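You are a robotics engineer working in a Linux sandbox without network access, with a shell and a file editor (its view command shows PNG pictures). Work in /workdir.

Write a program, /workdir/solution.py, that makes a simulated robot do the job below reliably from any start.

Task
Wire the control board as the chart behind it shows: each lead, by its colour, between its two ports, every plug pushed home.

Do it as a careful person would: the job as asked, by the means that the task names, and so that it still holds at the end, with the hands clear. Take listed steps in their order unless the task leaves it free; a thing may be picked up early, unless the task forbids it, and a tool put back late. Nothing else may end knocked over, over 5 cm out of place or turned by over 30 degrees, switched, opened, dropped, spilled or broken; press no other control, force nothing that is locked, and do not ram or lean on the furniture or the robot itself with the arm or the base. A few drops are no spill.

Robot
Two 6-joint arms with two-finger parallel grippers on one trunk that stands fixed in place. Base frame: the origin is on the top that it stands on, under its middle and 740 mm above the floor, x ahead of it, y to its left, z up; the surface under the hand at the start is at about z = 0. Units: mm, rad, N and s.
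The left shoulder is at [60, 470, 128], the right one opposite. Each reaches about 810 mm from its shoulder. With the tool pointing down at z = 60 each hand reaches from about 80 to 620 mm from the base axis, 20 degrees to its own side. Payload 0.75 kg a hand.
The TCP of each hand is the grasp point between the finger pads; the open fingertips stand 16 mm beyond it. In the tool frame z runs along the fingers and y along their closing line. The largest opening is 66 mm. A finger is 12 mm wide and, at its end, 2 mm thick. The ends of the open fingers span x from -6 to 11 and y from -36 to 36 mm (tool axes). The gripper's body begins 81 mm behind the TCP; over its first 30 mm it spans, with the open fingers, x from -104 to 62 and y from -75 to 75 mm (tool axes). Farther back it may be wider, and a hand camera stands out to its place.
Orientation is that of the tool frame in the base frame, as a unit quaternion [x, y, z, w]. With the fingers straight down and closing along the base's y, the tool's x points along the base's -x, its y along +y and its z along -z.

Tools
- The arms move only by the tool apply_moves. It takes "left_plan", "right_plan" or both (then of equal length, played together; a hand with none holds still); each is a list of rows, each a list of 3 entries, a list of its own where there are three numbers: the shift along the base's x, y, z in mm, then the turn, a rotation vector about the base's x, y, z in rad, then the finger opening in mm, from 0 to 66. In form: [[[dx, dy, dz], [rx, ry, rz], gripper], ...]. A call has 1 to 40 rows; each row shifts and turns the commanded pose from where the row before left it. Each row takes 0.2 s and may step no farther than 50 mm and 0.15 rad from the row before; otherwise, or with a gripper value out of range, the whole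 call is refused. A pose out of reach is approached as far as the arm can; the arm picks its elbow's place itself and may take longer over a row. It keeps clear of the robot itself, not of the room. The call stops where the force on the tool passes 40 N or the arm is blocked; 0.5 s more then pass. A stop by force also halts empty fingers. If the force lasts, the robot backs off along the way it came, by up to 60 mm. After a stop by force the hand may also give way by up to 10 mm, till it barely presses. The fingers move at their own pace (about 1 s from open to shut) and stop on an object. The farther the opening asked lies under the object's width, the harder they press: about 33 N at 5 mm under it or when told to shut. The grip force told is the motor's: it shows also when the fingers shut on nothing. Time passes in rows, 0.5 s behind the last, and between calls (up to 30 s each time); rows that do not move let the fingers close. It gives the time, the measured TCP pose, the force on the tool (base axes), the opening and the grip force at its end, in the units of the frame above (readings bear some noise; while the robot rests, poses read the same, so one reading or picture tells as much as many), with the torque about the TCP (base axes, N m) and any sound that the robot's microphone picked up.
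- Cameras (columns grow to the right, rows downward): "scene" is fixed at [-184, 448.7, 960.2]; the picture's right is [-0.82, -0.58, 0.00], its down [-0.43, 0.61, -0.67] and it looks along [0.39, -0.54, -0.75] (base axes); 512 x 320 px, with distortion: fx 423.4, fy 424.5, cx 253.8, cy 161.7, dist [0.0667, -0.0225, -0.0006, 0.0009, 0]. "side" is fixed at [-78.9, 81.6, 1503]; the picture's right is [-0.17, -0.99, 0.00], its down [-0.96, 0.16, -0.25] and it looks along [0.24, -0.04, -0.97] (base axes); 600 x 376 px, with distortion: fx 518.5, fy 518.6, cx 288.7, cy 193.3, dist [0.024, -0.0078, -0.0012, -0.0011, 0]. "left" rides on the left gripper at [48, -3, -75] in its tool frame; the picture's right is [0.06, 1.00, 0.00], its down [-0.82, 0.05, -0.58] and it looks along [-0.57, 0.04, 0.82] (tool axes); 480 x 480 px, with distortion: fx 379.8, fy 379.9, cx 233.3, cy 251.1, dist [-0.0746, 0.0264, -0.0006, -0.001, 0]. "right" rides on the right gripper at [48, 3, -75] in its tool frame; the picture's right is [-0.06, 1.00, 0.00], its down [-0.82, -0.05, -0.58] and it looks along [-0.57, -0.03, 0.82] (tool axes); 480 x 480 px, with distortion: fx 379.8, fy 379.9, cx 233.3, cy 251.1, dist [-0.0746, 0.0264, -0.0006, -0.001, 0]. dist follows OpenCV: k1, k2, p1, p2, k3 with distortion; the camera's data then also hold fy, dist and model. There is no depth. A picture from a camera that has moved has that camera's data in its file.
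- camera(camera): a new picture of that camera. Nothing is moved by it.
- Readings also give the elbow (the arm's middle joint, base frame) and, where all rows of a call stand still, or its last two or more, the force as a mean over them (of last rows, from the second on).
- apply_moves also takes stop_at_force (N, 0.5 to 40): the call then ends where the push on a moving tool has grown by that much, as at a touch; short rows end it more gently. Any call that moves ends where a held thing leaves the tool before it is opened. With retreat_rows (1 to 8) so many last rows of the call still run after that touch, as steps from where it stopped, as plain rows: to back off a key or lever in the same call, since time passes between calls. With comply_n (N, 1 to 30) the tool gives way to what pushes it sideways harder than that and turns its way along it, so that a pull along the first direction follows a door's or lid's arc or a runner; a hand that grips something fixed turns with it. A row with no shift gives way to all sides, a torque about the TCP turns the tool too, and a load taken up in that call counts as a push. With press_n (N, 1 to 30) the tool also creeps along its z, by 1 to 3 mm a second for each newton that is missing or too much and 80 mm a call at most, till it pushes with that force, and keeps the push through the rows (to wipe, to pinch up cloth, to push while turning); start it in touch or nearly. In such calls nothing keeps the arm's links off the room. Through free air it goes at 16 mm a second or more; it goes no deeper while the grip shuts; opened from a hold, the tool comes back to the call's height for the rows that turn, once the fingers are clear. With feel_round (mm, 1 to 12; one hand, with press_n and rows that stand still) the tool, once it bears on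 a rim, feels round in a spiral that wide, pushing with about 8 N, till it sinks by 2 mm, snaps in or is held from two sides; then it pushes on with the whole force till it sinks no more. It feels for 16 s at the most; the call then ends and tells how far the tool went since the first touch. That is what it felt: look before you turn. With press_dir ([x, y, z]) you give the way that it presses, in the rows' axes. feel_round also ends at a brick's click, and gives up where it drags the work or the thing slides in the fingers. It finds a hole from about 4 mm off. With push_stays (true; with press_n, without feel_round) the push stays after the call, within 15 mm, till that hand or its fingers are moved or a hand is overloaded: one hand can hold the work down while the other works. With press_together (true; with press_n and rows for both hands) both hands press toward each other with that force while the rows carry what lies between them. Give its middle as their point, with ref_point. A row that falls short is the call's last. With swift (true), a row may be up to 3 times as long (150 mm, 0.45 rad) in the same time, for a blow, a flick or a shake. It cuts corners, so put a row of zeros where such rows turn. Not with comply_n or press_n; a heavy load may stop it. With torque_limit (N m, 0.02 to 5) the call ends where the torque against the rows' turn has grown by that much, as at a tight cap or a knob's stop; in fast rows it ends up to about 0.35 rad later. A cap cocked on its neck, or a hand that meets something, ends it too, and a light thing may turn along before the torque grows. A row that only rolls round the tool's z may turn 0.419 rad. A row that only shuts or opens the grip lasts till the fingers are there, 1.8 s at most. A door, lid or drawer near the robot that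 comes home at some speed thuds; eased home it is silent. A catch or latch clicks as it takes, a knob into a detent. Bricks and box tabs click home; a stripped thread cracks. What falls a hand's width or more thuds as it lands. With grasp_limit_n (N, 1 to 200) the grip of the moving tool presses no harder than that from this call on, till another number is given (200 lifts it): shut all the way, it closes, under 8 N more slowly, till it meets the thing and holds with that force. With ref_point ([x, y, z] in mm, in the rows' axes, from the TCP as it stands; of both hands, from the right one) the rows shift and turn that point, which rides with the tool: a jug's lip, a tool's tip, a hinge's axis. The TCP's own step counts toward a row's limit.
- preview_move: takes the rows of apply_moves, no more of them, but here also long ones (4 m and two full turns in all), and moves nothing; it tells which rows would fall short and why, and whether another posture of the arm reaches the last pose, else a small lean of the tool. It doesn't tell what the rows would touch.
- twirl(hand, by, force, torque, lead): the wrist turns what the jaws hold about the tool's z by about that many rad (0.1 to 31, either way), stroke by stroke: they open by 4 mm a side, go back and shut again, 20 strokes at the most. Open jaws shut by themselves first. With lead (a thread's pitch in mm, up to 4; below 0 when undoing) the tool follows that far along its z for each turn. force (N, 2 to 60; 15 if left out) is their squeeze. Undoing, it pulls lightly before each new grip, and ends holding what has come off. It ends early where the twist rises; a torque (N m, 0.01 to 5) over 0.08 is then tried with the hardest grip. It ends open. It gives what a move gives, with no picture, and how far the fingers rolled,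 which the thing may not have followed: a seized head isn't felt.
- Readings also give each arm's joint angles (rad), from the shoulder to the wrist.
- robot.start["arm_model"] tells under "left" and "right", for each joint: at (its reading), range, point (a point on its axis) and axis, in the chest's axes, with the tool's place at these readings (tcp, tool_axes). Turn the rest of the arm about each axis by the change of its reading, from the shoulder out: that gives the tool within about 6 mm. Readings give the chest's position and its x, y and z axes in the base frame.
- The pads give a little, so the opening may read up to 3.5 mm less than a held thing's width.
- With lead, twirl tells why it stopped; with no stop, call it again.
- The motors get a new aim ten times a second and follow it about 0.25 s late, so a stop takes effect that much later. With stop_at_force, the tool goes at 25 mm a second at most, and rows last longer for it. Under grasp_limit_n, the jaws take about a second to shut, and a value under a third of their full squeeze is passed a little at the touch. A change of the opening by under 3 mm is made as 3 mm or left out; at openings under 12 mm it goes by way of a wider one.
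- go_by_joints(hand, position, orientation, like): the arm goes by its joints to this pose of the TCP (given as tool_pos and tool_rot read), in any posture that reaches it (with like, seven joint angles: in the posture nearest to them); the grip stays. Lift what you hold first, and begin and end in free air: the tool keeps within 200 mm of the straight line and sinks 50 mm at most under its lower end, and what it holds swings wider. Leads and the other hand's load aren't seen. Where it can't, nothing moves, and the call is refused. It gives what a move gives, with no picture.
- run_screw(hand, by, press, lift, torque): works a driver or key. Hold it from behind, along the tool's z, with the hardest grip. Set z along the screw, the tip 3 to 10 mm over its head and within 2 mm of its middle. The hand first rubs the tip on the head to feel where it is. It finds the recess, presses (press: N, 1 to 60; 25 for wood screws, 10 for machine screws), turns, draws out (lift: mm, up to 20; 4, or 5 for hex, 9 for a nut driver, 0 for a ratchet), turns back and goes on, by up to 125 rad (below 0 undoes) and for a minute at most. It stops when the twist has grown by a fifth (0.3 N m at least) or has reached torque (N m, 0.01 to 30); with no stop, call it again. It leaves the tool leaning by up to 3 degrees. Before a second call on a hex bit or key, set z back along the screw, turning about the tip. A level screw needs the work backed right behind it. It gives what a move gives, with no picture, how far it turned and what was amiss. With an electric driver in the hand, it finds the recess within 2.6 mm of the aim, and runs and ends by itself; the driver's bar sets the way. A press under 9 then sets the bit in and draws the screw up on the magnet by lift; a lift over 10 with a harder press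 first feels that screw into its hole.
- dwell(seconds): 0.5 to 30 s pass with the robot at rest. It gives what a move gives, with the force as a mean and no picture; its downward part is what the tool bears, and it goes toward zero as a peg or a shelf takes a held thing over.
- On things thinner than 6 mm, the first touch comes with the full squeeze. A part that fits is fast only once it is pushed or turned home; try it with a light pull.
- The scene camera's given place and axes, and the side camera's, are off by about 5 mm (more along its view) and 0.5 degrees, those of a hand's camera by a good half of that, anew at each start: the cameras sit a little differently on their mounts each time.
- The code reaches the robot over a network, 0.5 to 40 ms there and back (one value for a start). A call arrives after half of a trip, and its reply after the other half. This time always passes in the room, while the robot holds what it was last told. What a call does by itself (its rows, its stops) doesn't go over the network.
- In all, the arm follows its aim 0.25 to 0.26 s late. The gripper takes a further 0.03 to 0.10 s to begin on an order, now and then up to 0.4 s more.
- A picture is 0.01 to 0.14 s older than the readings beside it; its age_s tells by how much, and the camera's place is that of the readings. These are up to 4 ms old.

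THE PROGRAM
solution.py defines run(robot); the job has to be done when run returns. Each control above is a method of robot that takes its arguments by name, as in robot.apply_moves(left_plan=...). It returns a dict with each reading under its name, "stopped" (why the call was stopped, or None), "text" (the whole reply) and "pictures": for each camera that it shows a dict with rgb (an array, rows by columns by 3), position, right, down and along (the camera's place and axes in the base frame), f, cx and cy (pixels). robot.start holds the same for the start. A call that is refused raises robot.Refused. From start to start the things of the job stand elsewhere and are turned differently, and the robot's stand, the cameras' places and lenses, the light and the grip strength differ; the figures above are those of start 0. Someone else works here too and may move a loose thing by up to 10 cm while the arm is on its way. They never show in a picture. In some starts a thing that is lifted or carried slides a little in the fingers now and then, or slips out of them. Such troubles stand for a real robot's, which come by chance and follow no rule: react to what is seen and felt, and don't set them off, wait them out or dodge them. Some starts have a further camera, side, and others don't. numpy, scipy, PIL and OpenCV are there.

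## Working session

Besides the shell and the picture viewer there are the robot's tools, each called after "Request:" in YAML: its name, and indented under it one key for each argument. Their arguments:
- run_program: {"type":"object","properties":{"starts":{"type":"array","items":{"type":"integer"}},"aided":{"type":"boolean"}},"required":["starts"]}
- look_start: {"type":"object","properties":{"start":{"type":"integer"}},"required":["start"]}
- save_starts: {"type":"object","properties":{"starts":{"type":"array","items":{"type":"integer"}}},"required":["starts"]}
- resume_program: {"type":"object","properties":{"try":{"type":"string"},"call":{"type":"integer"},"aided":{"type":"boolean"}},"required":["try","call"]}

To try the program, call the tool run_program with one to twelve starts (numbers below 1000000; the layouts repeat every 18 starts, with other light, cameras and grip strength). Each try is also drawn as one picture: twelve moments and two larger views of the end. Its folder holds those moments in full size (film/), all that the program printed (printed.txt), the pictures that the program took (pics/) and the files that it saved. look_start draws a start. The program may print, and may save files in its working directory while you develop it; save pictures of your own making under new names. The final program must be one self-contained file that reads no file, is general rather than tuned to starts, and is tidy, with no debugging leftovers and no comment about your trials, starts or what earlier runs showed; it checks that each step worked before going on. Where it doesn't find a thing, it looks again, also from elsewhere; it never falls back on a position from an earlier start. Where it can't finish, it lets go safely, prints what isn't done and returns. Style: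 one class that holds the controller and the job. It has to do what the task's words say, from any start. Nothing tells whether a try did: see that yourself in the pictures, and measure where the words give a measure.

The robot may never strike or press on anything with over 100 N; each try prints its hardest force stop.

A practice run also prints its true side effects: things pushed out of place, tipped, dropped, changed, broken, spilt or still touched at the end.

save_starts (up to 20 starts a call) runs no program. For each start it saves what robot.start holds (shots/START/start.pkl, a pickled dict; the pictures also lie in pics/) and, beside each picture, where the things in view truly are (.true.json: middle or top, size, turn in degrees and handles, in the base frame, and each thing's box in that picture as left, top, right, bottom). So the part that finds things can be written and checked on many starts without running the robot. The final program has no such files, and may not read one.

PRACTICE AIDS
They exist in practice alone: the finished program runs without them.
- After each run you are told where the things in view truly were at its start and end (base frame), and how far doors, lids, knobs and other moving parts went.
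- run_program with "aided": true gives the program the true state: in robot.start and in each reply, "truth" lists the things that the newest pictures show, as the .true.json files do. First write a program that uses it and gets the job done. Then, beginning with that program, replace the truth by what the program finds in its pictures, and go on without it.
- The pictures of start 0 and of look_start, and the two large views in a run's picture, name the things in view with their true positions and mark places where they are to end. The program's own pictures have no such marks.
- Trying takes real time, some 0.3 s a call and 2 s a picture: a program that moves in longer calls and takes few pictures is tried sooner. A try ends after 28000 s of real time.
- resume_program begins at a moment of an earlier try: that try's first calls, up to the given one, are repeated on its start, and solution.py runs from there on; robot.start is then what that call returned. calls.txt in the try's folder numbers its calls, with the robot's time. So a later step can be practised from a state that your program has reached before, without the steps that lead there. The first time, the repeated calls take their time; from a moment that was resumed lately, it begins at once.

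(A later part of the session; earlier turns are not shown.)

Request:
run_program:
  starts: [0,7,12,14,17]
  aided: true

```text
start 0: the program ran to its end; ended at 280 s after 184 calls; force stops 0; side effects: none; picture: runs/011_start0/film.png
truly, at the start (base frame, mm): red lead middle [329.0, -38.0, 3.0]; red plug middle [325.0, 93.0, 6.0], turned 2.0 degrees; red plug middle [333.0, -168.0, 6.0], turned -178.0 degrees; blue lead middle [178.0, -41.0, 3.0]; blue plug middle [159.0, 90.0, 7.0], turned 8.0 degrees; blue plug middle [197.0, -172.0, 7.0], turned -172.0 degrees; white lead middle [378.0, -72.0, 3.0]; white plug middle [366.0, 58.0, 6.0], turned 5.0 degrees; white plug middle [389.0, -202.0, 6.0], turned -175.0 degrees; orange lead middle [346.0, -389.0, 3.0]; orange plug middle [346.0, -259.0, 6.0], turned 0.0 degrees; orange plug middle [345.0, -520.0, 6.0], turned 180.0 degrees; yellow lead middle [248.0, -290.0, 3.0]; yellow plug middle [250.0, -158.0, 7.0], turned -1.0 degrees; yellow plug middle [246.0, -423.0, 7.0], turned 179.0 degrees; green lead middle [305.0, -408.0, 3.0]
truly, at the end (base frame, mm): red lead middle [318.0, -45.0, 3.0]; red plug middle [325.0, 86.0, 6.0], turned -1.0 degrees; red plug middle [300.0, -175.0, 6.0], turned 168.0 degrees; blue lead middle [178.0, -41.0, 3.0]; blue plug middle [159.0, 90.0, 7.0], turned 8.0 degrees; blue plug middle [197.0, -172.0, 7.0], turned -172.0 degrees; white lead middle [336.0, -158.0, 3.0]; white plug middle [392.0, -65.0, 6.0], turned -72.0 degrees; white plug middle [393.0, -253.0, 6.0], turned -124.0 degrees; orange lead middle [346.0, -389.0, 3.0]; orange plug middle [346.0, -259.0, 6.0], turned 0.0 degrees; orange plug middle [345.0, -520.0, 6.0],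 turned 180.0 degrees; yellow lead middle [303.0, -316.0, 12.0]; yellow plug middle [240.0, -203.0, 7.0], turned 17.0 degrees; yellow plug middle [407.0, -371.0, 25.0], turned -90.0 degrees; green lead middle [305.0, -408.0, 3.0]

start 7: the program ran to its end; ended at 315 s after 199 calls; force stops 0; side effects: none; picture: runs/011_start7/film.png
truly, at the start (base frame, mm): red lead middle [227.0, 176.0, 3.0]; red plug middle [230.0, 307.0, 6.0], turned -2.0 degrees; red plug middle [223.0, 46.0, 6.0], turned 178.0 degrees; blue lead middle [154.0, 34.0, 3.0]; blue plug middle [165.0, 166.0, 7.0], turned -5.0 degrees; blue plug middle [142.0, -98.0, 7.0], turned 175.0 degrees; white lead middle [290.0, 132.0, 3.0]; white plug middle [301.0, 262.0, 6.0], turned -5.0 degrees; white plug middle [278.0, 2.0, 6.0], turned 175.0 degrees; orange lead middle [316.0, -274.0, 3.0]; orange plug middle [305.0, -144.0, 6.0], turned 5.0 degrees; orange plug middle [328.0, -404.0, 6.0], turned -175.0 degrees; yellow lead middle [172.0, -143.0, 3.0]; yellow plug middle [172.0, -10.0, 7.0], turned 0.0 degrees; yellow plug middle [173.0, -275.0, 7.0], turned -180.0 degrees; green lead middle [242.0, -230.0, 3.0]
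truly, at the end (base frame, mm): red lead middle [227.0, 176.0, 3.0]; red plug middle [230.0, 307.0, 6.0], turned -2.0 degrees; red plug middle [223.0, 46.0, 6.0], turned 178.0 degrees; blue lead middle [154.0, 34.0, 3.0]; blue plug middle [165.0, 166.0, 7.0], turned -5.0 degrees; blue plug middle [142.0, -98.0, 7.0], turned 175.0 degrees; white lead middle [261.0, 18.0, 10.0]; white plug middle [355.0, 82.0, 24.0], turned -90.0 degrees; white plug middle [260.0, -93.0, 6.0], turned -156.0 degrees; orange lead middle [316.0, -274.0, 3.0]; orange plug middle [305.0, -144.0, 6.0], turned 5.0 degrees; orange plug middle [328.0, -404.0, 6.0], turned -175.0 degrees; yellow lead middle [247.0, -172.0, 10.0]; yellow plug middle [168.0, -69.0, 7.0], turned 28.0 degrees; yellow plug middle [357.0, -221.0, 24.0], turned -90.0 degrees; green lead middle [242.0, -230.0, 3.0]

start 12: the program ran to its end; ended at 154 s after 95 calls; force stops 0; side effects: none; picture: runs/011_start12/film.png
truly, at the start (base frame, mm): red lead middle [282.0, 147.0, 3.0]; red plug middle [284.0, 278.0, 6.0], turned -1.0 degrees; red plug middle [279.0, 16.0, 6.0], turned 179.0 degrees; blue lead middle [151.0, 44.0, 3.0]; blue plug middle [124.0, 173.0, 7.0], turned 12.0 degrees; blue plug middle [178.0, -86.0, 7.0], turned -168.0 degrees; white lead middle [362.0, 155.0, 3.0]; white plug middle [336.0, 283.0, 6.0], turned 11.0 degrees; white plug middle [387.0, 27.0, 6.0], turned -169.0 degrees; orange lead middle [363.0, -238.0, 3.0]; orange plug middle [333.0, -111.0, 6.0], turned 13.0 degrees; orange plug middle [392.0, -365.0, 6.0], turned -167.0 degrees; yellow lead middle [162.0, -113.0, 9.0]; yellow plug middle [174.0, 18.0, 7.0], turned -6.0 degrees; yellow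 plug middle [149.0, -245.0, 7.0], turned 174.0 degrees; green lead middle [224.0, -183.0, 3.0]
truly, at the end (base frame, mm): red lead middle [282.0, 147.0, 3.0]; red plug middle [284.0, 278.0, 6.0], turned -1.0 degrees; red plug middle [279.0, 16.0, 6.0], turned 179.0 degrees; blue lead middle [151.0, 44.0, 3.0]; blue plug middle [124.0, 173.0, 7.0], turned 12.0 degrees; blue plug middle [178.0, -86.0, 7.0], turned -168.0 degrees; white lead middle [332.0, 5.0, 3.0]; white plug middle [389.0, 111.0, 6.0], turned -53.0 degrees; white plug middle [371.0, -101.0, 6.0], turned -136.0 degrees; orange lead middle [363.0, -238.0, 3.0]; orange plug middle [333.0, -111.0, 6.0], turned 13.0 degrees; orange plug middle [392.0, -365.0, 6.0], turned -167.0 degrees; yellow lead middle [162.0, -113.0, 9.0]; yellow plug middle [174.0, 18.0, 7.0], turned -6.0 degrees; yellow plug middle [149.0, -245.0, 7.0], turned 174.0 degrees; green lead middle [224.0, -183.0, 3.0]

start 14: the program crashed; ended at 147 s after 94 calls; force stops 0; side effects: cb white lead a is still touched; picture: runs/011_start14/film.png
truly, at the start (base frame, mm): red lead middle [294.0, 162.0, 3.0]; red plug middle [287.0, 293.0, 6.0], turned 3.0 degrees; red plug middle [300.0, 32.0, 6.0], turned -177.0 degrees; blue lead middle [164.0, 82.0, 3.0]; blue plug middle [167.0, 215.0, 7.0], turned -2.0 degrees; blue plug middle [160.0, -50.0, 7.0], turned 178.0 degrees; white lead middle [348.0, 147.0, 3.0]; white plug middle [357.0, 277.0, 6.0], turned -4.0 degrees; white plug middle [339.0, 17.0, 6.0], turned 176.0 degrees; orange lead middle [394.0, -266.0, 3.0]; orange plug middle [391.0, -135.0, 6.0], turned 1.0 degrees; orange plug middle [396.0, -396.0, 6.0], turned -179.0 degrees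; yellow lead middle [196.0, -229.0, 3.0]; yellow plug middle [211.0, -98.0, 7.0], turned -7.0 degrees; yellow plug middle [180.0, -361.0, 7.0], turned 173.0 degrees; green lead middle [295.0, -247.0, 3.0]
truly, at the end (base frame, mm): red lead middle [291.0, 162.0, 3.0]; red plug middle [287.0, 293.0, 6.0], turned 3.0 degrees; red plug middle [279.0, 31.0, 6.0], turned 168.0 degrees; blue lead middle [164.0, 82.0, 3.0]; blue plug middle [167.0, 215.0, 7.0], turned -2.0 degrees; blue plug middle [160.0, -50.0, 7.0], turned 178.0 degrees; white lead middle [317.0, 13.0, 4.0]; white plug middle [401.0, 82.0, 19.0], turned -91.0 degrees; white plug middle [338.0, -94.0, 6.0], turned -144.0 degrees; orange lead middle [394.0, -266.0, 3.0]; orange plug middle [391.0, -135.0, 6.0], turned 1.0 degrees; orange plug middle [396.0, -396.0, 6.0], turned -179.0 degrees; yellow lead middle [196.0, -229.0, 3.0]; yellow plug middle [211.0, -98.0, 7.0], turned -7.0 degrees; yellow plug middle [180.0, -361.0, 7.0], turned 173.0 degrees; green lead middle [295.0, -247.0, 3.0]
Traceback (most recent call last):
  File "solution.py", line 1148, in run
    try: job(tap)
         ~~~^^^^^
  File "solution.py", line 1139, in job
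    base=w.q[h].copy(); w.send(h,[base]*3); rec('rest'); look()
                        ~~~~~~^^^^^^^^^^^^
  File "solution.py", line 716, in send
    self.reply = self.robot.apply_moves(**{hand + "_plan": rows}, **options)
                 ~~~~~~~~~~~~~~~~~~~~~~^^^^^^^^^^^^^^^^^^^^^^^^^^^^^^^^^^^^^
  File "solution.py", line 1068, in call
    r = getattr(self._r, name)(**kw); self.log.append((name, kw, self.slim(r)))
Refused: row 1 steps farther than a row can; nothing moved

start 17: the program ran to its end; ended at 326 s after 203 calls; force stops 0; side effects: none; picture: runs/011_start17/film.png
truly, at the start (base frame, mm): red lead middle [303.0, 124.0, 3.0]; red plug middle [308.0, 255.0, 6.0], turned -3.0 degrees; red plug middle [297.0, -7.0, 6.0], turned 177.0 degrees; blue lead middle [166.0, 64.0, 4.0]; blue plug middle [182.0, 195.0, 7.0], turned -8.0 degrees; blue plug middle [146.0, -68.0, 7.0], turned 172.0 degrees; white lead middle [365.0, 128.0, 3.0]; white plug middle [369.0, 258.0, 6.0], turned -2.0 degrees; white plug middle [362.0, -3.0, 6.0], turned 178.0 degrees; orange lead middle [348.0, -257.0, 3.0]; orange plug middle [357.0, -126.0, 6.0], turned -4.0 degrees; orange plug middle [338.0, -387.0, 6.0], turned 176.0 degrees; yellow lead middle [166.0, -108.0, 3.0]; yellow plug middle [136.0, 21.0, 7.0], turned 13.0 degrees; yellow plug middle [195.0, -238.0, 7.0], turned -167.0 degrees; green lead middle [386.0, -229.0, 3.0]
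truly, at the end (base frame, mm): red lead middle [295.0, 122.0, 3.0]; red plug middle [308.0, 251.0, 6.0], turned -3.0 degrees; red plug middle [266.0, -7.0, 6.0], turned 163.0 degrees; blue lead middle [206.0, -2.0, 5.0]; blue plug middle [183.0, 128.0, 7.0], turned 8.0 degrees; blue plug middle [217.0, -135.0, 8.0], turned 178.0 degrees; white lead middle [328.0, 10.0, 9.0]; white plug middle [406.0, 82.0, 24.0], turned -90.0 degrees; white plug middle [361.0, -93.0, 6.0], turned -135.0 degrees; orange lead middle [348.0, -257.0, 3.0]; orange plug middle [357.0, -126.0, 6.0], turned -4.0 degrees; orange plug middle [338.0, -387.0, 6.0], turned 176.0 degrees; yellow lead middle [292.0, -170.0, 10.0]; yellow plug middle [193.0, -80.0, 7.0], turned 43.0 degrees; yellow plug middle [407.0, -221.0, 24.0], turned -90.0 degrees; green lead middle [386.0, -229.0, 3.0]
```

```bash
cd /workdir && ls && ls runs && wc -l src/*.py && cat src/e7.py
```

```text
ba0.pkl
ba0.py
ba1.pkl
ba1.py
ba2.pkl
ba2.py
base.py
fitk.py
kin.py
lib.py
lib2.py
mont.py
pics
runs
shots
solution.py
src
start0
t_col.py
t_det.py
t_dims.py
t_dims2.py
t_dims3.py
t_fric.py
t_h.py
t_k.py
t_mark.py
t_plug.py
t_reach.py
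t_spot.py
v
vis0.py
002_start0
003_start0
003_start3
003_start6
004_start0
004_start6
005_start0
006_start0
006_start1
006_start10
006_start11
006_start2
006_start3
006_start4
006_start5
006_start6
006_start7
006_start8
006_start9
007_start0
008_start2
008_start7
009_start12
009_start13
009_start14
009_start15
009_start16
009_start17
010_start2
010_start3
011_start0
011_start12
011_start14
011_start17
011_start7
  421 src/a_geom.py
  220 src/b_plug.py
  185 src/c_ctrl.py
  142 src/d_look.py
   47 src/e1.py
   23 src/e2.py
   25 src/e3.py
   72 src/e4.py
   57 src/e5.py
   14 src/e6.py
   61 src/e7.py
   86 src/e_hand.py
   34 src/x_dev.py
 1387 total
K=np.array([170,150,400,50,150,20.])
def job(tap):
    w=Wiring(tap); D=[]
    for h in HANDS: w.park(h)
    first=w.find_board(); cal=set()
    second=[('orange',(6,8)),('yellow',(7,9)),('red',(0,1))][int(abs(tap.start['left_tool_pos'][0])*10)%2]
    for col,ports in (('white',(3,5)),second):
        kind=LEADS[col][0]; G=grip_on(kind,15*DEG,along=17); nose=SHAPES[kind]['nose'][0]
        tap.truth=T0=T0 if 'T0' in dir() else tap.start['truth']
        c=sorted([tplug(col,np.array(t['centre']))[0] for t in T0 if t['name']==col+' plug'],key=lambda X:-X[1,3]); opts=[]
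        for P,port in zip(c,ports):
            opts+=[(w.reaches(h,w.socket(port)@G)[0],h,P,port) for h in HANDS if all(w.reaches(h,T) is not None for T in (P@G,raised(P@G,60),w.socket(port)@G,w.socket(port,55,45)@G))]
        for _,h,P,port in sorted(opts,key=lambda o:o[0])[:2]:
            if h not in cal: say('calib',h,w.calibrate(h)); cal.add(h)
            say('PLUG',col,port,h,P[:2,3],w.reaches(h,w.socket(port)@G)); H=w.pick(h,col,P,G)
            if H is not None: break
            w.set_grip(h,40)
        else: continue
        tip=lambda: degs(offset(inverse(w.socket(port))@w.hand_pose(h)@H@pose(shift=(nose,0,0))))
        def rec(tag): D.append(dict(tag=tag,col=col,h=h,i=len(tap.log)-1,aim=w.aim[h].copy(),q=w.q[h].copy(),tip=tip(),F=np.r_[w.reply.get(h+'_mean force',w.reply[h+'_force']),w.reply[h+'_torque']],t=w.reply['t'],heard=w.reply.get('heard')))
        def jac():
            T,J=forward(w.arm[h],w.q[h]); r=T[:3,:3]@(H@pose(shift=(nose,0,0)))[:3,3]; return J[:3]+np.cross(J[3:].T,r).T
        def look():
            nonlocal H
            v=w.snap(h); n=w.register(v); X=w.see_held(v,col,H); H=H if X is None else X; T,t=tplug(col,w.socket(port)[:3,3]); say(' look',n,tip(),degs(offset(inverse(w.socket(port))@T@pose(shift=(nose,0,0))))[:3],t)
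        def at(out,n): 
            for k in range(n):
                w.go(h,w.socket(port,nose+out)@inverse(H),pace=10)
                if np.abs(tip()[1:3]).max()<.7 and abs(tip()[0]+out)<1.2: break
        if not w.travel(h,w.socket(port,nose+45,8)@inverse(H),height=55): say('no way'); continue
        look(); at(14,2); look()
        for k in range(6):
            at(1.8,3); rec('before'); a=tip()
            W=np.array([1,0,0,0,1,0.]) if k%2 else np.ones(6)
            if k%2: w.follow(h,[w.q[h]+np.linalg.pinv(jac()*W)@(np.array([-a[0]+3.5,-a[1],0])*s) for s in (.33,.66,1)])
            else: w.go(h,w.socket(port,nose-3.5)@inverse(H),pace=2)
            rec('peck'); say(' PECK',k%2,a[:3],tip()[:3],w.reply[h+'_force'])
            w.go(h,w.socket(port,nose+3)@inverse(H),pace=10)
        for k in range(5):
            at(8,1); look(); at(1.5,2); a=tip(); t0=w.reply['t']; J=jac()/1000; d=J@(J[0]/K); d[2]=0; d/=np.linalg.norm(d); d=np.array([1.,0,0])+d*(k%2); d/=np.linalg.norm(d)
            w.send(h,[w.aim[h]]*2,press_n=(4,4,2,2,4)[k],press_dir=d.tolist(),feel_round=2.5); w.aim[h],w.slack[h]=w.q[h].copy(),np.zeros(6)
            rec('feel'); say(' FEEL',k,a[:3],tip(),'%.1f'%(w.reply['t']-t0),w.reply.get(h+'_mean force'))
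            if k>=3 and tip()[0]>1.5: break
            w.go(h,w.socket(port,nose+4)@inverse(H),pace=10)
        if tip()[0]>1.5:
            base=w.aim[h].copy(); J=jac(); ahead=w.joints_for(h,w.socket(port)@inverse(H),w.q[h])-w.q[h]
            for F in (5,10,15,20,25,30):
                w.send(h,[base+ahead*min(F/10,1)+J[0]/1000*F/K]*3); rec('push'); say(' PUSH',F,tip(),D[-1]['F'])
                if w.reply['stopped'] or w.reply.get('heard'): break
            if not w.reply['stopped']:
                base=w.q[h].copy(); w.send(h,[base]*3); rec('rest'); look()
                for F in ((8,0,0),(16,0,0),(8,6,0),(8,-6,0),(8,0,4),(8,0,-4),(0,0,0)):
                    if w.send(h,[base+J.T@F/1000/K]*3): rec('probe'); say(' PROBE',F,tip(),D[-1]['F'])
                    else: break
                look()
        w.set_grip(h,26); w.go(h,raised(w.hand_pose(h),45),rest=1); v=w.snap(h); w.register(v); note(col=col,stage='end',port=port,eye2=v['eye'])
        _pickle.dump((D,w.arm),open('D.pkl','wb'))
def run(robot):
    tap=Tap(robot)
    try: job(tap)
    finally: tap.save()
```

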